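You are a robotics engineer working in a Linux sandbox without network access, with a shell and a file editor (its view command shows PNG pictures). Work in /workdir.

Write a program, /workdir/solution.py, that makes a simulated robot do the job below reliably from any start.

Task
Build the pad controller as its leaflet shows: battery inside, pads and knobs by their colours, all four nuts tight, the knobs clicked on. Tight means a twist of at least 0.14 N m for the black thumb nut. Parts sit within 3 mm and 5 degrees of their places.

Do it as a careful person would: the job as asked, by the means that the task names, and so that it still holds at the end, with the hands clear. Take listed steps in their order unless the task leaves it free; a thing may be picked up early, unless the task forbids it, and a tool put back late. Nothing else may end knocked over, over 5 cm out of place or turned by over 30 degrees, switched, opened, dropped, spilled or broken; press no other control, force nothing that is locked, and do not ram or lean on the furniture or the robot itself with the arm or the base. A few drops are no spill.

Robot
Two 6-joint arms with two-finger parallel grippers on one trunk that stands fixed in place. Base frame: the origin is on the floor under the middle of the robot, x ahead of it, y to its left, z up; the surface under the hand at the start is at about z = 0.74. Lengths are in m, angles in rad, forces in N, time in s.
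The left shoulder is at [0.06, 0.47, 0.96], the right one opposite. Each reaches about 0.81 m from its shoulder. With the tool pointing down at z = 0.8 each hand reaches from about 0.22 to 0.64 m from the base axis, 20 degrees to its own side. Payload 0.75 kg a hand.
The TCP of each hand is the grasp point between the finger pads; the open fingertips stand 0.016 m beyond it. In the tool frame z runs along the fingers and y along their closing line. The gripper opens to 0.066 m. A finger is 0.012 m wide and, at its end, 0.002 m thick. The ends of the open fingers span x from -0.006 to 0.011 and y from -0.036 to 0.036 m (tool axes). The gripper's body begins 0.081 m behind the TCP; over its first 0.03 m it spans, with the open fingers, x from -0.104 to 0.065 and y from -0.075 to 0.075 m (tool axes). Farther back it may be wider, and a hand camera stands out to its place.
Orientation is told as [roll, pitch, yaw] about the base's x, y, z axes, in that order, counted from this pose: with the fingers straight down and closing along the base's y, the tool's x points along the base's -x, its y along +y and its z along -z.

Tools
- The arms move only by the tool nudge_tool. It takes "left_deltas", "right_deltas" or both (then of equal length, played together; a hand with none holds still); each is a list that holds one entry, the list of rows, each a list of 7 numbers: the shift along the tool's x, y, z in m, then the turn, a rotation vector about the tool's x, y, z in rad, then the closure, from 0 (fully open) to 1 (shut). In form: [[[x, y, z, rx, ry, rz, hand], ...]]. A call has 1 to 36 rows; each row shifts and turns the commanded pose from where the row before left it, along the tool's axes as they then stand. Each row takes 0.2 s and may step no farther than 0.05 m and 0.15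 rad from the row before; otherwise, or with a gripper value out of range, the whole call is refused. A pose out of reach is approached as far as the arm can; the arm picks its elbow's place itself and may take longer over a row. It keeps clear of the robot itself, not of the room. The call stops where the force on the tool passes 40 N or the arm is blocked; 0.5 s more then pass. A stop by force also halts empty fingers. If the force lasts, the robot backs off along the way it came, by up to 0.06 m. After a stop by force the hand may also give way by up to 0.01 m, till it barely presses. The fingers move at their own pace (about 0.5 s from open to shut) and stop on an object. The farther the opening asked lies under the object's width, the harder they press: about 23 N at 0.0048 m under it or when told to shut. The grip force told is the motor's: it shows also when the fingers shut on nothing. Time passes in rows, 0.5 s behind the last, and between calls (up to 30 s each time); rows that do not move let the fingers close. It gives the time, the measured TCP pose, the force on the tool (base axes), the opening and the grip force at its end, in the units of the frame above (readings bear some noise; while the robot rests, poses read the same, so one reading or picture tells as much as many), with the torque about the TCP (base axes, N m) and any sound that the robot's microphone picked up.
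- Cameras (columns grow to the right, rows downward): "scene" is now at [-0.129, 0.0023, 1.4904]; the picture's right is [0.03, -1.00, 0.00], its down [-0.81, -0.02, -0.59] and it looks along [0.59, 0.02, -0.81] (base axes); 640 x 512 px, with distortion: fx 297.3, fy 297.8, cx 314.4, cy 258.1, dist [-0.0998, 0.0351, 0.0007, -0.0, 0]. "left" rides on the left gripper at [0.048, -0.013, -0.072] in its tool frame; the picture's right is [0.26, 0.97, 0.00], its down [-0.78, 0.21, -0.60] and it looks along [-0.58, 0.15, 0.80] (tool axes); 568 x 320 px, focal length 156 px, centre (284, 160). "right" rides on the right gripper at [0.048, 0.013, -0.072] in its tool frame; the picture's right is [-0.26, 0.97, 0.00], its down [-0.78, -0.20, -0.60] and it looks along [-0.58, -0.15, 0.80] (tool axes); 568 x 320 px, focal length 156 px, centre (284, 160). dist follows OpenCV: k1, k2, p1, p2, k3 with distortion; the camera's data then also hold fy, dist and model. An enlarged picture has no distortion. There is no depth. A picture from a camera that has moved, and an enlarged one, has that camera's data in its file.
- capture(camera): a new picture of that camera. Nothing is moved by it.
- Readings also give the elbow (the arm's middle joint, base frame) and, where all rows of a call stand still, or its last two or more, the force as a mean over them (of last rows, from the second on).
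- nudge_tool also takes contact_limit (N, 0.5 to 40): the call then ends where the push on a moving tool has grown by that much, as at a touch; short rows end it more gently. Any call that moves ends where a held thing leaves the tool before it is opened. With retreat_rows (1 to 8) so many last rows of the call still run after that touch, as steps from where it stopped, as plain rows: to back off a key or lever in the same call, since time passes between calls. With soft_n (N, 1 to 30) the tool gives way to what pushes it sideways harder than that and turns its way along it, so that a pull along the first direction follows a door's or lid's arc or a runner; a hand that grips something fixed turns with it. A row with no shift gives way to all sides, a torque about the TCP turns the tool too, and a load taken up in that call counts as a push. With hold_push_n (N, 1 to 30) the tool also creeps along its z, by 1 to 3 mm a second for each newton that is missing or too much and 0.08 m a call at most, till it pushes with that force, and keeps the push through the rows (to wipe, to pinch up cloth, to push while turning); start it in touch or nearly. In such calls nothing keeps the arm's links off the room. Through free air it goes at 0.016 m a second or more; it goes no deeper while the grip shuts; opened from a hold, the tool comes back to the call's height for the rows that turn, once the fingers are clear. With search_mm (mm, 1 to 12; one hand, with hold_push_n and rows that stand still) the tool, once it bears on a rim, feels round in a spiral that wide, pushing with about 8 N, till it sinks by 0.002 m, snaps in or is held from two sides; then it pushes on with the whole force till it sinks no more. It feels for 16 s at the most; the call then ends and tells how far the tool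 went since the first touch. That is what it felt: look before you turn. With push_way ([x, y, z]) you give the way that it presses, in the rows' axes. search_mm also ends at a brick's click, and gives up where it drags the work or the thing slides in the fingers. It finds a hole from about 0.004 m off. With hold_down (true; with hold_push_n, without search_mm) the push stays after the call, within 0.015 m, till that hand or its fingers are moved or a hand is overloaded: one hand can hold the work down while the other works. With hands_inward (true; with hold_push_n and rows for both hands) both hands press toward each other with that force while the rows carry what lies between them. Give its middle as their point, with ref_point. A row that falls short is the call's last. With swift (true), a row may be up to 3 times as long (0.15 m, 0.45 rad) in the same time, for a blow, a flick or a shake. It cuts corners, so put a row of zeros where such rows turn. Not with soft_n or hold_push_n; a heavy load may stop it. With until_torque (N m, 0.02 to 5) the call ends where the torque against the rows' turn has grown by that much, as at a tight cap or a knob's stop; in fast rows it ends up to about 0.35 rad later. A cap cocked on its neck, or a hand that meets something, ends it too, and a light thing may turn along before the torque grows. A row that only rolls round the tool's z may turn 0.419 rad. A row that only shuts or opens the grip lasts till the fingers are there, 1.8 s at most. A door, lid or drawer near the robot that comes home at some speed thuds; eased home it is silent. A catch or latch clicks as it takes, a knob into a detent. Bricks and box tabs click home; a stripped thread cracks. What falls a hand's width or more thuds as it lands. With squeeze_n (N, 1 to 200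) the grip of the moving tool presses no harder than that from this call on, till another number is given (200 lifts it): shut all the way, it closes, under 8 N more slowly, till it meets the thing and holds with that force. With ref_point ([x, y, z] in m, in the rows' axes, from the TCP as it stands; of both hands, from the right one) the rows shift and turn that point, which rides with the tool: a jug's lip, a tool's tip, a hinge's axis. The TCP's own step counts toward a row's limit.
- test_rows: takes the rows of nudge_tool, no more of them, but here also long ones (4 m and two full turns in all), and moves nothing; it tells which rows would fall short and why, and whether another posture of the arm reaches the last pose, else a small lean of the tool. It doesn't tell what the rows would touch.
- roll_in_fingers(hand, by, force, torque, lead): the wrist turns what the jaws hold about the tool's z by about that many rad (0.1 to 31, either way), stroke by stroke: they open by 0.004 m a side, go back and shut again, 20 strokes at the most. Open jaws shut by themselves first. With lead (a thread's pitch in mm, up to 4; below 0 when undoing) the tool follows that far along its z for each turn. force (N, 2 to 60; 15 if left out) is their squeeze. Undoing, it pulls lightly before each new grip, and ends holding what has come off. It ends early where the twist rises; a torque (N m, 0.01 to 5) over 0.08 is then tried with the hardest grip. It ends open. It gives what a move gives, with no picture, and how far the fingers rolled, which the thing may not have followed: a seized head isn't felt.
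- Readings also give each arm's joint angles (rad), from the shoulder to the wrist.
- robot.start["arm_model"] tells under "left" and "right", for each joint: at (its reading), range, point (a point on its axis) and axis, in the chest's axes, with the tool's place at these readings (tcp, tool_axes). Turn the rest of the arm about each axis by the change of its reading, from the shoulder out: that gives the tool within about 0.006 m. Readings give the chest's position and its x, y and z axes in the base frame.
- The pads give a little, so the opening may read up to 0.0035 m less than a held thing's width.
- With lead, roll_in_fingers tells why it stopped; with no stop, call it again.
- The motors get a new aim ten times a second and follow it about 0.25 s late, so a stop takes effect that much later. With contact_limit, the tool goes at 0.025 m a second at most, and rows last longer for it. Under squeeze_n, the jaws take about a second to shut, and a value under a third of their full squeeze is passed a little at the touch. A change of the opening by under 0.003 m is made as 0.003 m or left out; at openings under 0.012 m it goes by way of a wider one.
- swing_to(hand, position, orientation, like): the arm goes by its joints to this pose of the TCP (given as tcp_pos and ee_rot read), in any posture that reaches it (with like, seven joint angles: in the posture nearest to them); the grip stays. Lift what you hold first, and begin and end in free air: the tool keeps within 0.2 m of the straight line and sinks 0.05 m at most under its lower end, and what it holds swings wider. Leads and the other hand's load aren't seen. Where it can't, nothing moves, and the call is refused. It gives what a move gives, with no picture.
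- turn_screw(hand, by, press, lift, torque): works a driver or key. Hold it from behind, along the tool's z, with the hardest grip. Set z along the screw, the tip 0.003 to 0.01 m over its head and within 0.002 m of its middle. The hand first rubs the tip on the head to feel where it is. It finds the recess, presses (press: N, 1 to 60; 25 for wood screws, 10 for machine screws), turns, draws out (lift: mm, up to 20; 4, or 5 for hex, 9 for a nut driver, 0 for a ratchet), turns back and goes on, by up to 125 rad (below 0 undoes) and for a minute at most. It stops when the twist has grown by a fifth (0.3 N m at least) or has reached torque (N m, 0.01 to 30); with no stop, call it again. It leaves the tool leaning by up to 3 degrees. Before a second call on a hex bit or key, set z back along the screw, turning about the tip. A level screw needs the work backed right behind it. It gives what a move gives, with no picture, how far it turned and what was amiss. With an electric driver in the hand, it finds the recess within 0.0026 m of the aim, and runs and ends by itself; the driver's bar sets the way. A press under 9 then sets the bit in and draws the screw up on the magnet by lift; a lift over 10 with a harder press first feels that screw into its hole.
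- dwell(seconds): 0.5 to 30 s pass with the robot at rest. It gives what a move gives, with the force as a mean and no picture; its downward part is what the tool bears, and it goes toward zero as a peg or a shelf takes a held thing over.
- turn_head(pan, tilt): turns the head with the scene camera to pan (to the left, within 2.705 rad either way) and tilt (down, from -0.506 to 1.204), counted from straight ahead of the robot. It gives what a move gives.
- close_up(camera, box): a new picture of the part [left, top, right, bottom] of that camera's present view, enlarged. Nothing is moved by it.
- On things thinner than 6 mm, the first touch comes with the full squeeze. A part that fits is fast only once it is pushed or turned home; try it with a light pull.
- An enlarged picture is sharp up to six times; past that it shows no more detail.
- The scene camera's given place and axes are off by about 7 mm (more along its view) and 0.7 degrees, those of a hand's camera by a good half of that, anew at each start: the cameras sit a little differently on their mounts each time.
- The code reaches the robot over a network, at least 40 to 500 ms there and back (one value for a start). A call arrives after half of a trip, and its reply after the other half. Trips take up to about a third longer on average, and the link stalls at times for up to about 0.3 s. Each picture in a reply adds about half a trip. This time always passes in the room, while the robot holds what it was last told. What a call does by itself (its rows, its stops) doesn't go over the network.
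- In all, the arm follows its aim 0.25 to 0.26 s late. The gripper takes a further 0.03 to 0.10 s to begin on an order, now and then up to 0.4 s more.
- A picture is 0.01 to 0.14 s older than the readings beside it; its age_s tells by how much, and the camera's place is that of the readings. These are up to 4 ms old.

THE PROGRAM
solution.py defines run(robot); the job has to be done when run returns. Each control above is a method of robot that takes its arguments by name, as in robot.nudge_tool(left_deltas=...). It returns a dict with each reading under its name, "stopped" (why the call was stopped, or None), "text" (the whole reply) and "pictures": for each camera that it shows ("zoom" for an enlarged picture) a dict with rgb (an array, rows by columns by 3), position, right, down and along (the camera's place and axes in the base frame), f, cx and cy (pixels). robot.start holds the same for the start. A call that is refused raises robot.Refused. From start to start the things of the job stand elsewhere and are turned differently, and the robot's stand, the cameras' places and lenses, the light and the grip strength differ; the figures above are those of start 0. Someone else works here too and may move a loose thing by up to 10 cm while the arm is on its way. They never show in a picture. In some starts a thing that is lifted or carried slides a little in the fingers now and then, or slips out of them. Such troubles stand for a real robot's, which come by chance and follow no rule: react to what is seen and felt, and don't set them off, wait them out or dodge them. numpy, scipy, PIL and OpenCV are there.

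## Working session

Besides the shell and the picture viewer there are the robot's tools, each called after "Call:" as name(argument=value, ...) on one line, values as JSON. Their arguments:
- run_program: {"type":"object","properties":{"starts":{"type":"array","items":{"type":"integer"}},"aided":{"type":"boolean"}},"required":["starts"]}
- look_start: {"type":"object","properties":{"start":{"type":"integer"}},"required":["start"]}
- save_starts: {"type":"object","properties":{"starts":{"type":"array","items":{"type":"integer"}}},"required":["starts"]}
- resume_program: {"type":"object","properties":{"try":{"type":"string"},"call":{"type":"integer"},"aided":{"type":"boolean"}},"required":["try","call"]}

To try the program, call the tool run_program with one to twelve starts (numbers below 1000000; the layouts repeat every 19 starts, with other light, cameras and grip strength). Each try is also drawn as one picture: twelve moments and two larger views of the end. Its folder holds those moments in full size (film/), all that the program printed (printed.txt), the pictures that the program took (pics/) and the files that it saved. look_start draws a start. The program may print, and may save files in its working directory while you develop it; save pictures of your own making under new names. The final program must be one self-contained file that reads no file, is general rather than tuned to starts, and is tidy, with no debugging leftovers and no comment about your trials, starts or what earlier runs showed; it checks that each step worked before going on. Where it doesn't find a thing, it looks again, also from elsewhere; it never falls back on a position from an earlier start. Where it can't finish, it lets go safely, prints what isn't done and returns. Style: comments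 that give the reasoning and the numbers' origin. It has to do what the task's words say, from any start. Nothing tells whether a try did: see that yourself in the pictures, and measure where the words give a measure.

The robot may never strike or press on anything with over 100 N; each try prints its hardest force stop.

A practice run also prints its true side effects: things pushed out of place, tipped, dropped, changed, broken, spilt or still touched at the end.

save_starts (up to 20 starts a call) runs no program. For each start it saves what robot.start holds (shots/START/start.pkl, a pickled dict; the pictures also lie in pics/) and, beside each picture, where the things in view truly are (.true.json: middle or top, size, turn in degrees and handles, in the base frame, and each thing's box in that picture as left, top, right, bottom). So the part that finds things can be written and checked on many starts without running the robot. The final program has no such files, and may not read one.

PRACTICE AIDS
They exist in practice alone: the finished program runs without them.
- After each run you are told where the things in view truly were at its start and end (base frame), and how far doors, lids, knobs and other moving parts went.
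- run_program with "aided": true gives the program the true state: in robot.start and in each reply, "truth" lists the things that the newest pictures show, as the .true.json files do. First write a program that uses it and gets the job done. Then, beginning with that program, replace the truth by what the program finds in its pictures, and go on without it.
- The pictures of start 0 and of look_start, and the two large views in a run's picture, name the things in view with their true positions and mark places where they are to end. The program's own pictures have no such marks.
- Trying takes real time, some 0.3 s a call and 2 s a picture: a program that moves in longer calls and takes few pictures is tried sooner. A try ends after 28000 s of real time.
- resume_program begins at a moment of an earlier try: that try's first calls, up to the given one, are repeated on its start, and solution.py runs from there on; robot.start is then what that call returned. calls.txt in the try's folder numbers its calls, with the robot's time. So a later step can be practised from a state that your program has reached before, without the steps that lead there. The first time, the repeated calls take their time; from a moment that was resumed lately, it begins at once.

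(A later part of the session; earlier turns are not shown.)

Call:
run_program(starts=[38,39,40,41,42,43,44,45,46,47,50,52], aided=true)

```text
start 38: the program ran to its end; ended at 2989 s after 1534 calls; force stops 0; side effects: pb knob4 on the floor; picture: runs/028_start38/film.png
truly, at the start (base frame, m): pad controller case middle [0.54, -0.005, 0.765], turned -90.0 degrees; block battery middle [0.42, 0.005, 0.748], turned 113.0 degrees; green circuit board middle [0.477, 0.258, 0.768], turned 37.0 degrees; yellow drum pad middle [0.422, 0.118, 0.747], turned 8.0 degrees; green drum pad middle [0.318, 0.308, 0.747], turned -93.0 degrees; blue drum pad middle [0.287, 0.108, 0.747], turned -78.0 degrees; red drum pad middle [0.314, 0.25, 0.747], turned 108.0 degrees; green drum pad middle [0.35, 0.114, 0.747], turned 85.0 degrees; white face plate middle [0.574, -0.271, 0.759], turned -91.0 degrees; black thumb nut middle [0.393, -0.054, 0.747], turned 16.0 degrees; black thumb nut middle [0.381, -0.11, 0.747], turned 36.0 degrees; black thumb nut middle [0.359, -0.188, 0.747], turned -59.0 degrees; black thumb nut middle [0.457, -0.303, 0.747], turned 77.0 degrees; small orange knob middle [0.321, 0.018, 0.748], turned 103.0 degrees; small black knob middle [0.397, -0.24, 0.748], turned -150.0 degrees; small purple knob middle [0.286, -0.158, 0.748], turned 51.0 degrees
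truly, at the end (base frame, m): pad controller case middle [0.399, -0.03, 0.765], turned 100.0 degrees; block battery middle [0.398, -0.03, 0.756], turned 100.0 degrees; green circuit board middle [0.399, -0.03, 0.779], turned 101.0 degrees; red drum pad middle [0.408, -0.083, 0.777], turned -79.0 degrees; yellow drum pad middle [0.401, -0.048, 0.777], turned -78.0 degrees; green drum pad middle [0.43, 0.031, 0.777], turned 11.0 degrees; blue drum pad middle [0.388, 0.022, 0.777], turned 11.0 degrees; blue drum pad middle [0.451, -0.075, 0.777], turned -79.0 degrees; red drum pad middle [0.444, -0.04, 0.777], turned -169.0 degrees; yellow drum pad middle [0.437, -0.005, 0.777], turned -79.0 degrees; green drum pad middle [0.394, -0.012, 0.777], turned 101.0 degrees; white face plate middle [0.399, -0.03, 0.778], turned 100.0 degrees; black thumb nut middle [0.441, 0.065, 0.792], turned -34.0 degrees; black thumb nut middle [0.357, -0.125, 0.792], turned 18.0 degrees; black thumb nut middle [0.327, 0.044, 0.792], turned -51.0 degrees; black thumb nut middle [0.472, -0.104, 0.786], turned 75.0 degrees
Trouble: the left arm stopped in row 25 (left hand): the held thing left the tool.
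Trouble: dropped on purpose.
Trouble: dropped on purpose.
Trouble: dropped on purpose.
Trouble: dropped on purpose.
Trouble: dropped on purpose.
Trouble: dropped on purpose.
Trouble: no orange knob is to be seen.
Trouble: no orange knob is to be seen.
Trouble: no orange knob is to be seen.
Trouble: no orange knob is to be seen.
Trouble: no orange knob is to be seen.
Trouble: no orange knob is to be seen.
Trouble: no orange knob is to be seen.
Not done: orange knob
calls 1534 pics 509 real 3880 cpu 1114

start 39: the program ran to its end; ended at 1845 s after 1612 calls; force stops 0; side effects: none; picture: runs/028_start39/film.png
truly, at the start (base frame, m): pad controller case middle [0.589, -0.038, 0.765], turned -95.0 degrees; block battery middle [0.462, -0.119, 0.748], turned 75.0 degrees; green circuit board middle [0.435, 0.247, 0.766], turned 169.0 degrees; red drum pad middle [0.389, 0.105, 0.747], turned 132.0 degrees; yellow drum pad middle [0.298, 0.034, 0.747], turned 142.0 degrees; green drum pad middle [0.297, 0.225, 0.747], turned 1.0 degrees; blue drum pad middle [0.391, 0.201, 0.748], turned -97.0 degrees; blue drum pad middle [0.366, 0.019, 0.747], turned 122.0 degrees; red drum pad middle [0.304, 0.13, 0.747], turned -119.0 degrees; green drum pad middle [0.526, 0.11, 0.747], turned -67.0 degrees; white face plate middle [0.586, -0.281, 0.759], turned -76.0 degrees; black thumb nut middle [0.424, -0.174, 0.747], turned 117.0 degrees; black thumb nut middle [0.391, -0.246, 0.747], turned -66.0 degrees; black thumb nut middle [0.388, -0.102, 0.747], turned -35.0 degrees; black thumb nut middle [0.462, -0.275, 0.747], turned 172.0 degrees; small orange knob middle [0.284, -0.061, 0.748], turned 128.0 degrees
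truly, at the end (base frame, m): pad controller case middle [0.406, -0.028, 0.765], turned 99.0 degrees; green circuit board middle [0.406, -0.027, 0.779], turned 99.0 degrees; red drum pad middle [0.412, -0.081, 0.777], turned -171.0 degrees; yellow drum pad middle [0.406, -0.046, 0.777], turned 9.0 degrees; green drum pad middle [0.439, 0.033, 0.777], turned 98.0 degrees; blue drum pad middle [0.455, -0.074, 0.777], turned 99.0 degrees; blue drum pad middle [0.396, 0.025, 0.777], turned -171.0 degrees; red drum pad middle [0.45, -0.038, 0.777], turned 99.0 degrees; yellow drum pad middle [0.445, -0.003, 0.777], turned -81.0 degrees; green drum pad middle [0.401, -0.01, 0.777], turned -81.0 degrees; white face plate middle [0.406, -0.028, 0.778], turned 98.0 degrees; black thumb nut middle [0.451, 0.066, 0.792], turned -112.0 degrees; black thumb nut middle [0.336, 0.048, 0.792], turned -35.0 degrees; black thumb nut middle [0.477, -0.104, 0.786], turned -55.0 degrees; black thumb nut middle [0.362, -0.122, 0.792], turned -152.0 degrees; small orange knob middle [0.352, 0.023, 0.788], turned 147.0 degrees
Trouble: dropped on purpose.
Trouble: dropped on purpose.
Trouble: dropped on purpose.
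Trouble: dropped on purpose.
Trouble: dropped on purpose.
Trouble: dropped on purpose.
Trouble: dropped on purpose.
Trouble: dropped on purpose.
Trouble: the orange knob didn't click.
The pad controller is built.
calls 1612 pics 442 real 2406 cpu 116

start 40: the program ran to its end; ended at 1168 s after 1001 calls; force stops 4, the hardest at 46 N; side effects: none; picture: runs/028_start40/film.png
truly, at the start (base frame, m): pad controller case middle [0.531, 0.023, 0.765], turned 73.0 degrees; block battery middle [0.309, 0.036, 0.748], turned -98.0 degrees; green circuit board middle [0.463, 0.356, 0.76], turned 117.0 degrees; red drum pad middle [0.404, 0.192, 0.747], turned -116.0 degrees; yellow drum pad middle [0.39, 0.032, 0.747], turned -129.0 degrees; green drum pad middle [0.288, 0.33, 0.747], turned -66.0 degrees; blue drum pad middle [0.388, 0.255, 0.747], turned -103.0 degrees; blue drum pad middle [0.317, 0.13, 0.747], turned -166.0 degrees; red drum pad middle [0.302, 0.216, 0.747], turned 90.0 degrees; yellow drum pad middle [0.376, 0.326, 0.747], turned -82.0 degrees; green drum pad middle [0.395, 0.089, 0.747], turned -109.0 degrees; white face plate middle [0.629, -0.233, 0.759], turned -98.0 degrees; black thumb nut middle [0.387, -0.122, 0.747], turned -79.0 degrees; black thumb nut middle [0.327, -0.051, 0.747], turned 159.0 degrees; black thumb nut middle [0.421, -0.23, 0.747], turned -115.0 degrees; black thumb nut middle [0.456, -0.303, 0.747], turned 37.0 degrees
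truly, at the end (base frame, m): pad controller case middle [0.377, -0.017, 0.765], turned 103.0 degrees; block battery middle [0.378, -0.017, 0.756], turned 103.0 degrees; green circuit board middle [0.376, -0.017, 0.779], turned 103.0 degrees; red drum pad middle [0.386, -0.069, 0.777], turned -77.0 degrees; yellow drum pad middle [0.379, -0.035, 0.777], turned -167.0 degrees; green drum pad middle [0.405, 0.046, 0.777], turned 13.0 degrees; blue drum pad middle [0.362, 0.036, 0.777], turned -77.0 degrees; blue drum pad middle [0.429, -0.06, 0.777], turned -77.0 degrees; red drum pad middle [0.421, -0.024, 0.777], turned -167.0 degrees; yellow drum pad middle [0.413, 0.011, 0.777], turned 13.0 degrees; green drum pad middle [0.371, 0.001, 0.777], turned -77.0 degrees; white face plate middle [0.376, -0.017, 0.778], turned 104.0 degrees; black thumb nut middle [0.413, 0.08, 0.792], turned -93.0 degrees; black thumb nut middle [0.453, -0.087, 0.786], turned 133.0 degrees; black thumb nut middle [0.301, 0.053, 0.792], turned -69.0 degrees; black thumb nut middle [0.305, -0.155, 0.75], turned 115.0 degrees
Trouble: dropped on purpose.
Trouble: the left arm stopped in row 4 (left hand): the held thing left the tool.
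Trouble: dropped on purpose.
Trouble: the left arm stopped in row 4 (left hand): the held thing left the tool.
Trouble: dropped on purpose.
Trouble: dropped on purpose.
Trouble: dropped on purpose.
Trouble: the right arm stopped in row 1 (right hand): the force on the tool passed its limit at 42 N (the readings are from after the stop).
Trouble: the right arm stopped in row 1 (right hand): the force on the tool passed its limit at 43 N (the readings are from after the stop).
Trouble: the right arm stopped in row 1 (right hand): the force on the tool passed its limit at 42 N (the readings are from after the stop).
Trouble: the right arm stopped in row 1 (right hand): the force on the tool passed its limit at 46 N (the readings are from after the stop).
Trouble: the right arm stopped in row 2 (right hand): the held thing left the tool.
Not done: nut, orange knob, black knob, purple knob, black knob, orange knob
calls 1001 pics 291 real 1517 cpu 72

start 41: the program ran to its end; ended at 644 s after 355 calls; force stops 0; side effects: none; picture: runs/028_start41/film.png
truly, at the start (base frame, m): pad controller case middle [0.615, 0.136, 0.765], turned -96.0 degrees; block battery middle [0.392, 0.111, 0.748], turned 138.0 degrees; green circuit board middle [0.553, 0.393, 0.768], turned -56.0 degrees; red drum pad middle [0.374, 0.297, 0.747], turned -64.0 degrees; yellow drum pad middle [0.467, 0.144, 0.747], turned -143.0 degrees; green drum pad middle [0.445, 0.442, 0.747], turned -77.0 degrees; blue drum pad middle [0.448, 0.295, 0.747], turned -103.0 degrees; blue drum pad middle [0.387, 0.407, 0.747], turned 117.0 degrees; red drum pad middle [0.395, 0.349, 0.747], turned 33.0 degrees; green drum pad middle [0.409, 0.208, 0.747], turned -65.0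 degrees; white face plate middle [0.617, -0.116, 0.759], turned -89.0 degrees; black thumb nut middle [0.489, 0.005, 0.747], turned -5.0 degrees; black thumb nut middle [0.473, 0.074, 0.747], turned 107.0 degrees; black thumb nut middle [0.434, -0.076, 0.747], turned -129.0 degrees; black thumb nut middle [0.475, -0.251, 0.747], turned -31.0 degrees; small orange knob middle [0.386, -0.029, 0.748], turned -133.0 degrees
truly, at the end (base frame, m): pad controller case middle [0.449, 0.19, 0.765], turned -1.0 degrees; block battery middle [0.429, 0.229, 0.755], turned -10.0 degrees; green circuit board middle [0.553, 0.393, 0.768], turned -56.0 degrees; red drum pad middle [0.374, 0.297, 0.747], turned -64.0 degrees; yellow drum pad middle [0.445, 0.359, 0.747], turned -151.0 degrees; green drum pad middle [0.445, 0.442, 0.747], turned -77.0 degrees; blue drum pad middle [0.448, 0.295, 0.747], turned -103.0 degrees; blue drum pad middle [0.387, 0.407, 0.747], turned 117.0 degrees; red drum pad middle [0.395, 0.349, 0.747], turned 33.0 degrees; green drum pad middle [0.426, 0.285, 0.754], turned -77.0 degrees; white face plate middle [0.617, -0.116, 0.759], turned -89.0 degrees; black thumb nut middle [0.42, -0.22, 0.747], turned -65.0 degrees; black thumb nut middle [0.473, 0.074, 0.747], turned 107.0 degrees; black thumb nut middle [0.482, -0.224, 0.751], turned -72.0 degrees; black thumb nut middle [0.475, -0.251, 0.747], turned -31.0 degrees; small orange knob middle [0.38, -0.279, 0.748], turned 166.0 degrees
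Trouble: dropped on purpose.
Trouble: dropped on purpose.
Trouble: dropped on purpose.
Trouble: dropped on purpose.
Trouble: dropped on purpose.
Trouble: dropped on purpose.
Trouble: dropped on purpose.
Not done: battery, board, red pad, yellow pad, green pad, blue pad, blue pad, red pad, yellow pad, green pad, plate, nut, nut, nut, nut, orange knob, black knob, purple knob, black knob, orange knob
calls 355 pics 128 real 690 cpu 78

start 42: the program ran to its end; ended at 837 s after 569 calls; force stops 0; side effects: none; picture: runs/028_start42/film.png
truly, at the start (base frame, m): pad controller case middle [0.64, -0.105, 0.765], turned -90.0 degrees; block battery middle [0.508, -0.144, 0.748], turned 33.0 degrees; green circuit board middle [0.702, 0.161, 0.767], turned 98.0 degrees; red drum pad middle [0.458, -0.007, 0.747], turned -81.0 degrees; yellow drum pad middle [0.503, 0.077, 0.747], turned 22.0 degrees; green drum pad middle [0.404, 0.273, 0.747], turned 88.0 degrees; blue drum pad middle [0.474, 0.137, 0.747], turned -69.0 degrees; blue drum pad middle [0.406, 0.016, 0.747], turned -9.0 degrees; red drum pad middle [0.399, 0.129, 0.747], turned 74.0 degrees; yellow drum pad middle [0.412, 0.206, 0.747], turned 57.0 degrees; green drum pad middle [0.584, 0.074, 0.747], turned -12.0 degrees; white face plate middle [0.631, -0.352, 0.759], turned -90.0 degrees; black thumb nut middle [0.537, -0.071, 0.747], turned 5.0 degrees; black thumb nut middle [0.493, -0.211, 0.747], turned 86.0 degrees; black thumb nut middle [0.463, -0.283, 0.747], turned -149.0 degrees; black thumb nut middle [0.502, -0.337, 0.747], turned 170.0 degrees
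truly, at the end (base frame, m): pad controller case middle [0.419, -0.003, 0.765], turned 90.0 degrees; block battery middle [0.42, -0.004, 0.757], turned 90.0 degrees; green circuit board middle [0.419, -0.002, 0.779], turned 90.0 degrees; red drum pad middle [0.416, -0.056, 0.777], turned 180.0 degrees; yellow drum pad middle [0.417, -0.021, 0.777], turned -1.0 degrees; green drum pad middle [0.404, 0.273, 0.747], turned 88.0 degrees; blue drum pad middle [0.474, 0.137, 0.747], turned -69.0 degrees; blue drum pad middle [0.506, 0.197, 0.747], turned -31.0 degrees; red drum pad middle [0.399, 0.129, 0.747], turned 74.0 degrees; yellow drum pad middle [0.412, 0.206, 0.747], turned 57.0 degrees; green drum pad middle [0.623, 0.069, 0.747], turned -7.0 degrees; white face plate middle [0.631, -0.352, 0.759], turned -90.0 degrees; black thumb nut middle [0.504, -0.405, 0.747], turned 35.0 degrees; black thumb nut middle [0.493, -0.211, 0.747], turned 86.0 degrees; black thumb nut middle [0.463, -0.283, 0.747], turned -149.0 degrees; black thumb nut middle [0.502, -0.337, 0.747], turned 170.0 degrees
Trouble: dropped on purpose.
Trouble: dropped on purpose.
Trouble: dropped on purpose.
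Trouble: dropped on purpose.
Trouble: no hand can get the green pad to its place.
Trouble: no hand can get the green pad to its place.
Trouble: no hand can get the green pad to its place.
Trouble: no hand can get the green pad to its place.
Trouble: no hand can get the green pad to its place.
Trouble: no hand can get the green pad to its place.
Trouble: no hand can get the green pad to its place.
Not done: green pad, blue pad, blue pad, red pad, yellow pad, green pad, plate, nut, nut, nut, nut, orange knob, black knob, purple knob, black knob, orange knob
calls 569 pics 199 real 876 cpu 73

start 43: the program ran to its end; ended at 1758 s after 1357 calls; force stops 0; side effects: none; picture: runs/028_start43/film.png
truly, at the start (base frame, m): pad controller case middle [0.565, 0.09, 0.765], turned 97.0 degrees; block battery middle [0.303, 0.082, 0.748], turned -126.0 degrees; green circuit board middle [0.343, 0.38, 0.761], turned -106.0 degrees; red drum pad middle [0.372, 0.18, 0.747], turned 108.0 degrees; yellow drum pad middle [0.306, 0.156, 0.747], turned 147.0 degrees; green drum pad middle [0.387, 0.279, 0.747], turned 129.0 degrees; blue drum pad middle [0.446, 0.215, 0.747], turned 43.0 degrees; blue drum pad middle [0.324, 0.222, 0.747], turned -169.0 degrees; red drum pad middle [0.425, 0.372, 0.747], turned -114.0 degrees; yellow drum pad middle [0.328, 0.275, 0.748], turned -146.0 degrees; green drum pad middle [0.444, 0.088, 0.747], turned 38.0 degrees; white face plate middle [0.558, -0.164, 0.759], turned -91.0 degrees; black thumb nut middle [0.42, -0.04, 0.747], turned 160.0 degrees; black thumb nut middle [0.399, 0.024, 0.747], turned -111.0 degrees; black thumb nut middle [0.416, -0.174, 0.747], turned 51.0 degrees; black thumb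 nut middle [0.339, -0.232, 0.747], turned 106.0 degrees
truly, at the end (base frame, m): pad controller case middle [0.343, -0.065, 0.765], turned 92.0 degrees; block battery middle [0.344, -0.066, 0.758], turned 91.0 degrees; green circuit board middle [0.344, -0.065, 0.779], turned 92.0 degrees; red drum pad middle [0.344, -0.119, 0.777], turned -178.0 degrees; yellow drum pad middle [0.343, -0.083, 0.777], turned 2.0 degrees; green drum pad middle [0.385, -0.009, 0.777], turned -177.0 degrees; blue drum pad middle [0.387, -0.118, 0.777], turned 92.0 degrees; blue drum pad middle [0.341, -0.011, 0.777], turned -88.0 degrees; red drum pad middle [0.387, -0.082, 0.777], turned -88.0 degrees; yellow drum pad middle [0.386, -0.045, 0.777], turned 1.0 degrees; green drum pad middle [0.342, -0.047, 0.777], turned 92.0 degrees; white face plate middle [0.343, -0.066, 0.778], turned 92.0 degrees; black thumb nut middle [0.288, -0.153, 0.792], turned -105.0 degrees; black thumb nut middle [0.404, -0.149, 0.786], turned 150.0 degrees; black thumb nut middle [0.283, 0.019, 0.792], turned 80.0 degrees; black thumb nut middle [0.399, 0.023, 0.792], turned 76.0 degrees
Trouble: the red pad is not where it was.
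Trouble: dropped on purpose.
Trouble: dropped on purpose.
Trouble: dropped on purpose.
Trouble: the purple knob doesn't go in.
Trouble: dropped on purpose.
Trouble: the black knob didn't click.
Trouble: the orange knob doesn't go in.
Trouble: dropped on purpose.
Trouble: the orange knob didn't click.
The pad controller is built.
calls 1357 pics 343 real 2412 cpu 61

start 44: the program ran to its end; ended at 1335 s after 1083 calls; force stops 0; side effects: none; picture: runs/028_start44/film.png
truly, at the start (base frame, m): pad controller case middle [0.563, 0.018, 0.765], turned 91.0 degrees; block battery middle [0.443, -0.017, 0.748], turned 52.0 degrees; green circuit board middle [0.475, 0.272, 0.768], turned 162.0 degrees; red drum pad middle [0.305, 0.075, 0.747], turned -95.0 degrees; yellow drum pad middle [0.349, 0.026, 0.747], turned 92.0 degrees; green drum pad middle [0.3, 0.339, 0.747], turned -78.0 degrees; blue drum pad middle [0.389, 0.229, 0.747], turned -80.0 degrees; blue drum pad middle [0.285, 0.18, 0.747], turned -114.0 degrees; red drum pad middle [0.309, 0.258, 0.747], turned -77.0 degrees; green drum pad middle [0.452, 0.143, 0.747], turned -11.0 degrees; white face plate middle [0.562, -0.281, 0.759], turned -92.0 degrees; black thumb nut middle [0.4, -0.09, 0.747], turned -58.0 degrees; black thumb nut middle [0.552, -0.125, 0.747], turned -28.0 degrees; black thumb nut middle [0.459, -0.336, 0.747], turned -5.0 degrees; black thumb nut middle [0.375, -0.3, 0.747], turned -12.0 degrees; small orange knob middle [0.401, -0.223, 0.748], turned 115.0 degrees
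truly, at the end (base frame, m): pad controller case middle [0.354, -0.028, 0.765], turned 91.0 degrees; block battery middle [0.354, -0.029, 0.756], turned 91.0 degrees; green circuit board middle [0.354, -0.027, 0.779], turned 91.0 degrees; red drum pad middle [0.354, -0.081, 0.777], turned -89.0 degrees; yellow drum pad middle [0.353, -0.045, 0.777], turned -179.0 degrees; green drum pad middle [0.395, 0.028, 0.777], turned 1.0 degrees; blue drum pad middle [0.351, 0.027, 0.777], turned -89.0 degrees; blue drum pad middle [0.397, -0.08, 0.777], turned 90.0 degrees; red drum pad middle [0.397, -0.045, 0.777], turned 1.0 degrees; yellow drum pad middle [0.396, -0.008, 0.777], turned -179.0 degrees; green drum pad middle [0.352, -0.01, 0.777], turned 1.0 degrees; white face plate middle [0.353, -0.028, 0.778], turned 91.0 degrees; black thumb nut middle [0.294, 0.057, 0.792], turned -49.0 degrees; black thumb nut middle [0.41, 0.059, 0.792], turned 87.0 degrees; black thumb nut middle [0.298, -0.115, 0.792], turned 4.0 degrees; black thumb nut middle [0.414, -0.113, 0.786], turned -14.0 degrees
Trouble: the nut is not where it was.
Trouble: dropped on purpose.
Trouble: dropped on purpose.
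Trouble: dropped on purpose.
Trouble: dropped on purpose.
Trouble: dropped on purpose.
The pad controller is built.
calls 1083 pics 288 real 1821 cpu 63

start 45: the program ran to its end; ended at 1543 s after 1291 calls; force stops 0; side effects: none; picture: runs/028_start45/film.png
truly, at the start (base frame, m): pad controller case middle [0.563, -0.101, 0.765], turned 90.0 degrees; block battery middle [0.4, -0.072, 0.748], turned -173.0 degrees; green circuit board middle [0.525, 0.221, 0.765], turned -13.0 degrees; red drum pad middle [0.441, 0.073, 0.747], turned -177.0 degrees; yellow drum pad middle [0.388, 0.016, 0.747], turned -80.0 degrees; green drum pad middle [0.373, 0.09, 0.747], turned 38.0 degrees; blue drum pad middle [0.368, 0.162, 0.747], turned -69.0 degrees; blue drum pad middle [0.315, -0.021, 0.747], turned 6.0 degrees; red drum pad middle [0.306, 0.217, 0.747], turned 14.0 degrees; green drum pad middle [0.454, 0.024, 0.747], turned 72.0 degrees; white face plate middle [0.595, -0.358, 0.759], turned -86.0 degrees; black thumb nut middle [0.411, -0.158, 0.747], turned -3.0 degrees; black thumb nut middle [0.382, -0.23, 0.747], turned 48.0 degrees; black thumb nut middle [0.393, -0.31, 0.747], turned -57.0 degrees; black thumb nut middle [0.485, -0.409, 0.747], turned 62.0 degrees; small orange knob middle [0.323, -0.077, 0.748], turned 37.0 degrees
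truly, at the end (base frame, m): pad controller case middle [0.343, -0.019, 0.765], turned 88.0 degrees; block battery middle [0.344, -0.02, 0.756], turned 88.0 degrees; green circuit board middle [0.344, -0.019, 0.779], turned 89.0 degrees; red drum pad middle [0.386, -0.038, 0.777], turned -91.0 degrees; yellow drum pad middle [0.342, -0.037, 0.777], turned -1.0 degrees; green drum pad middle [0.342, -0.001, 0.777], turned -91.0 degrees; blue drum pad middle [0.343, 0.035, 0.777], turned -1.0 degrees; blue drum pad middle [0.385, -0.074, 0.777], turned 88.0 degrees; red drum pad middle [0.341, -0.073, 0.777], turned 89.0 degrees; yellow drum pad middle [0.386, -0.002, 0.777], turned 178.0 degrees; green drum pad middle [0.388, 0.034, 0.777], turned 88.0 degrees; white face plate middle [0.343, -0.019, 0.778], turned 88.0 degrees; black thumb nut middle [0.287, 0.068, 0.792], turned -164.0 degrees; black thumb nut middle [0.404, 0.065, 0.792], turned 165.0 degrees; black thumb nut middle [0.283, -0.104, 0.792], turned -29.0 degrees; black thumb nut middle [0.399, -0.107, 0.786], turned 78.0 degrees
Trouble: the green pad sits so in the fingers that its place is out of reach.
Trouble: dropped on purpose.
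Trouble: dropped on purpose.
Trouble: dropped on purpose.
Trouble: dropped on purpose.
Trouble: dropped on purpose.
Trouble: dropped on purpose.
Trouble: dropped on purpose.
The pad controller is built.
calls 1291 pics 342 real 2078 cpu 76

start 46: the program ran to its end; ended at 1683 s after 1403 calls; force stops 1, the hardest at 40 N; side effects: none; picture: runs/028_start46/film.png
truly, at the start (base frame, m): pad controller case middle [0.615, -0.068, 0.765], turned -75.0 degrees; block battery middle [0.465, -0.092, 0.748], turned 89.0 degrees; green circuit board middle [0.517, 0.274, 0.761], turned 176.0 degrees; red drum pad middle [0.485, 0.132, 0.747], turned 12.0 degrees; yellow drum pad middle [0.384, 0.0, 0.747], turned -91.0 degrees; green drum pad middle [0.372, 0.173, 0.747], turned -108.0 degrees; blue drum pad middle [0.421, 0.051, 0.747], turned -43.0 degrees; blue drum pad middle [0.332, 0.024, 0.747], turned 152.0 degrees; red drum pad middle [0.436, 0.13, 0.747], turned -66.0 degrees; yellow drum pad middle [0.542, 0.227, 0.748], turned -138.0 degrees; green drum pad middle [0.486, 0.008, 0.747], turned 178.0 degrees; white face plate middle [0.624, -0.311, 0.759], turned -79.0 degrees; black thumb nut middle [0.458, -0.15, 0.747], turned 99.0 degrees; black thumb nut middle [0.408, -0.143, 0.747], turned 99.0 degrees; black thumb nut middle [0.458, -0.201, 0.747], turned -1.0 degrees; black thumb nut middle [0.485, -0.37, 0.747], turned 67.0 degrees
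truly, at the end (base frame, m): pad controller case middle [0.367, 0.006, 0.765], turned 90.0 degrees; block battery middle [0.368, 0.007, 0.756], turned 90.0 degrees; green circuit board middle [0.367, 0.006, 0.779], turned 90.0 degrees; red drum pad middle [0.365, -0.048, 0.777], turned 0.0 degrees; yellow drum pad middle [0.364, -0.012, 0.777], turned 0.0 degrees; green drum pad middle [0.365, 0.024, 0.777], turned -90.0 degrees; blue drum pad middle [0.409, -0.048, 0.777], turned 90.0 degrees; blue drum pad middle [0.365, 0.06, 0.777], turned -180.0 degrees; red drum pad middle [0.409, -0.012, 0.777], turned -1.0 degrees; yellow drum pad middle [0.409, 0.024, 0.777], turned -90.0 degrees; green drum pad middle [0.409, 0.059, 0.777], turned -90.0 degrees; white face plate middle [0.367, 0.006, 0.778], turned 90.0 degrees; black thumb nut middle [0.31, 0.093, 0.792], turned -168.0 degrees; black thumb nut middle [0.426, 0.092, 0.792], turned -170.0 degrees; black thumb nut middle [0.425, -0.08, 0.786], turned -34.0 degrees; black thumb nut middle [0.309, -0.079, 0.792], turned 78.0 degrees
Trouble: dropped on purpose.
Trouble: dropped on purpose.
Trouble: the right arm stopped in row 1 (right hand): the force on the tool passed its limit at 40 N (the readings are from after the stop).
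Trouble: dropped on purpose.
Trouble: dropped on purpose.
Trouble: dropped on purpose.
The pad controller is built.
calls 1403 pics 361 real 2201 cpu 93

start 47: the program ran to its end; ended at 1787 s after 1108 calls; force stops 0; side effects: none; picture: runs/028_start47/film.png
truly, at the start (base frame, m): pad controller case middle [0.597, 0.053, 0.765], turned 77.0 degrees; block battery middle [0.396, 0.095, 0.748], turned 79.0 degrees; green circuit board middle [0.511, 0.376, 0.768], turned 84.0 degrees; red drum pad middle [0.381, 0.167, 0.747], turned -96.0 degrees; yellow drum pad middle [0.332, 0.115, 0.747], turned -110.0 degrees; green drum pad middle [0.333, 0.372, 0.747], turned 89.0 degrees; blue drum pad middle [0.438, 0.297, 0.747], turned -68.0 degrees; blue drum pad middle [0.418, 0.231, 0.747], turned -69.0 degrees; red drum pad middle [0.355, 0.259, 0.747], turned -108.0 degrees; green drum pad middle [0.508, 0.233, 0.747], turned -113.0 degrees; white face plate middle [0.621, -0.221, 0.759], turned -72.0 degrees; black thumb nut middle [0.463, -0.02, 0.747], turned 145.0 degrees; black thumb nut middle [0.441, 0.037, 0.747], turned 64.0 degrees; black thumb nut middle [0.39, -0.044, 0.747], turned 108.0 degrees; black thumb nut middle [0.467, -0.188, 0.747], turned -4.0 degrees; small orange knob middle [0.441, 0.126, 0.748], turned -47.0 degrees
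truly, at the end (base frame, m): pad controller case middle [0.379, -0.048, 0.765], turned 92.0 degrees; block battery middle [0.38, -0.047, 0.756], turned 92.0 degrees; green circuit board middle [0.379, -0.047, 0.779], turned 92.0 degrees; red drum pad middle [0.379, -0.101, 0.777], turned 92.0 degrees; yellow drum pad middle [0.377, -0.065, 0.777], turned -87.0 degrees; green drum pad middle [0.419, 0.008, 0.777], turned -179.0 degrees; blue drum pad middle [0.375, 0.007, 0.777], turned -88.0 degrees; blue drum pad middle [0.423, -0.1, 0.777], turned 2.0 degrees; red drum pad middle [0.421, -0.064, 0.777], turned -88.0 degrees; yellow drum pad middle [0.42, -0.027, 0.777], turned -88.0 degrees; green drum pad middle [0.376, -0.03, 0.777], turned -88.0 degrees; white face plate middle [0.379, -0.047, 0.778], turned 92.0 degrees; black thumb nut middle [0.318, 0.036, 0.792], turned -158.0 degrees; black thumb nut middle [0.44, -0.132, 0.786], turned 20.0 degrees; black thumb nut middle [0.324, -0.136, 0.792], turned 107.0 degrees; black thumb nut middle [0.434, 0.04, 0.792], turned 125.0 degrees
Trouble: dropped on purpose.
Trouble: dropped on purpose.
Trouble: dropped on purpose.
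Trouble: dropped on purpose.
Trouble: the nut is not where it was.
The pad controller is built.
calls 1108 pics 297 real 2344 cpu 64

start 50: the program ran to its end; ended at 1359 s after 1156 calls; force stops 0; side effects: none; picture: runs/028_start50/film.png
truly, at the start (base frame, m): pad controller case middle [0.552, -0.002, 0.765], turned -90.0 degrees; block battery middle [0.357, 0.074, 0.748], turned -161.0 degrees; green circuit board middle [0.374, 0.375, 0.762], turned 87.0 degrees; red drum pad middle [0.462, 0.187, 0.747], turned 165.0 degrees; yellow drum pad middle [0.333, 0.242, 0.747], turned 81.0 degrees; blue drum pad middle [0.444, 0.235, 0.747], turned -84.0 degrees; blue drum pad middle [0.371, 0.188, 0.747], turned -163.0 degrees; red drum pad middle [0.315, 0.179, 0.747], turned 82.0 degrees; green drum pad middle [0.433, 0.05, 0.747], turned 21.0 degrees; white face plate middle [0.575, -0.257, 0.759], turned -95.0 degrees; black thumb nut middle [0.345, -0.122, 0.747], turned -49.0 degrees; black thumb nut middle [0.357, -0.019, 0.747], turned 73.0 degrees; black thumb nut middle [0.443, -0.161, 0.747], turned -22.0 degrees; black thumb nut middle [0.397, -0.239, 0.747], turned -83.0 degrees; small orange knob middle [0.431, -0.03, 0.748], turned -65.0 degrees; small black knob middle [0.361, -0.335, 0.748], turned -145.0 degrees
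truly, at the end (base frame, m): pad controller case middle [0.363, -0.007, 0.765], turned -180.0 degrees; block battery middle [0.363, -0.006, 0.757], turned -179.0 degrees; green circuit board middle [0.363, -0.006, 0.779], turned -180.0 degrees; red drum pad middle [0.381, 0.036, 0.777], turned 180.0 degrees; yellow drum pad middle [0.381, -0.008, 0.777], turned -1.0 degrees; green drum pad middle [0.31, 0.036, 0.777], turned 90.0 degrees; blue drum pad middle [0.418, 0.036, 0.777], turned -90.0 degrees; blue drum pad middle [0.309, -0.008, 0.777], turned -180.0 degrees; red drum pad middle [0.417, -0.008, 0.777], turned -1.0 degrees; yellow drum pad middle [0.345, 0.036, 0.777], turned 0.0 degrees; green drum pad middle [0.345, -0.008, 0.777], turned 1.0 degrees; white face plate middle [0.364, -0.007, 0.778], turned -179.0 degrees; black thumb nut middle [0.449, 0.052, 0.786], turned 17.0 degrees; black thumb nut middle [0.277, 0.051, 0.792], turned 90.0 degrees; black thumb nut middle [0.45, -0.064, 0.792], turned -21.0 degrees; black thumb nut middle [0.277, -0.065, 0.792], turned -48.0 degrees
Trouble: dropped on purpose.
Trouble: dropped on purpose.
Trouble: dropped on purpose.
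Trouble: dropped on purpose.
Trouble: dropped on purpose.
The pad controller is built.
calls 1156 pics 299 real 1906 cpu 63

start 52: the program ran to its end; ended at 2908 s after 1898 calls; force stops 0; side effects: pb pad2 is still touched; pb panel is still touched; picture: runs/028_start52/film.png
truly, at the start (base frame, m): pad controller case middle [0.572, 0.012, 0.765], turned -90.0 degrees; block battery middle [0.432, -0.003, 0.748], turned 103.0 degrees; green circuit board middle [0.568, 0.338, 0.761], turned 20.0 degrees; red drum pad middle [0.423, 0.163, 0.747], turned 10.0 degrees; yellow drum pad middle [0.319, 0.153, 0.747], turned -126.0 degrees; green drum pad middle [0.281, 0.341, 0.747], turned 79.0 degrees; blue drum pad middle [0.448, 0.117, 0.747], turned 100.0 degrees; blue drum pad middle [0.285, 0.239, 0.747], turned 85.0 degrees; red drum pad middle [0.356, 0.226, 0.747], turned -116.0 degrees; yellow drum pad middle [0.372, 0.314, 0.747], turned -92.0 degrees; green drum pad middle [0.455, 0.057, 0.747], turned 166.0 degrees; white face plate middle [0.577, -0.26, 0.759], turned -86.0 degrees; black thumb nut middle [0.459, -0.072, 0.747], turned -30.0 degrees; black thumb nut middle [0.414, -0.091, 0.747], turned 39.0 degrees; black thumb nut middle [0.38, -0.194, 0.747], turned 154.0 degrees; black thumb nut middle [0.423, -0.339, 0.747], turned 29.0 degrees
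truly, at the end (base frame, m): pad controller case middle [0.366, 0.011, 0.765], turned 180.0 degrees; block battery middle [0.367, 0.012, 0.756], turned 180.0 degrees; green circuit board middle [0.366, 0.012, 0.779], turned 180.0 degrees; red drum pad middle [0.42, 0.01, 0.777], turned -1.0 degrees; yellow drum pad middle [0.384, 0.01, 0.777], turned 180.0 degrees; green drum pad middle [0.353, 0.474, 0.982], turned 0.0 degrees; blue drum pad middle [0.311, 0.011, 0.777], turned 0.0 degrees; blue drum pad middle [0.42, 0.053, 0.777], turned 0.0 degrees; red drum pad middle [0.384, 0.054, 0.777], turned -91.0 degrees; yellow drum pad middle [0.348, 0.054, 0.777], turned -90.0 degrees; green drum pad middle [0.312, 0.054, 0.777], turned 179.0 degrees; white face plate middle [0.335, 0.472, 0.979], turned 0.0 degrees; black thumb nut middle [0.44, -0.237, 0.747], turned -61.0 degrees; black thumb nut middle [0.414, -0.091, 0.747], turned 39.0 degrees; black thumb nut middle [0.38, -0.194, 0.747], turned 154.0 degrees; black thumb nut middle [0.423, -0.339, 0.747], turned 29.0 degrees
Trouble: dropped on purpose.
Trouble: the green pad is not where it was.
Trouble: the green pad is not at its place.
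Trouble: dropped on purpose.
Trouble: the case is not where it was.
Trouble: the case is not to be seen.
Trouble: the case is not to be seen.
Trouble: the case is not to be seen.
Trouble: the case is not to be seen.
Trouble: the case is not to be seen.
Trouble: the case is not to be seen.
Trouble: the case is not to be seen.
Trouble: the case is not to be seen.
Trouble: the case is not to be seen.
Trouble: the case is not to be seen.
Trouble: the case is not to be seen.
Not done: green pad, nut, nut, nut, nut, orange knob, black knob, purple knob, black knob, orange knob
calls 1898 pics 1130 real 4292 cpu 619
```

```bash
cd /workdir && ls && wc -l dev/src/*
```

```text
dev
pics
runs
shots
solution.py
start0
   120 dev/src/10_geometry.py
   133 dev/src/20_shapes.py
   149 dev/src/30_parts.py
   254 dev/src/40_fit.py
   207 dev/src/50_finding.py
   272 dev/src/60_arm.py
   224 dev/src/70_bench.py
   256 dev/src/75_planning.py
   597 dev/src/80_job.py
  2212 total
```

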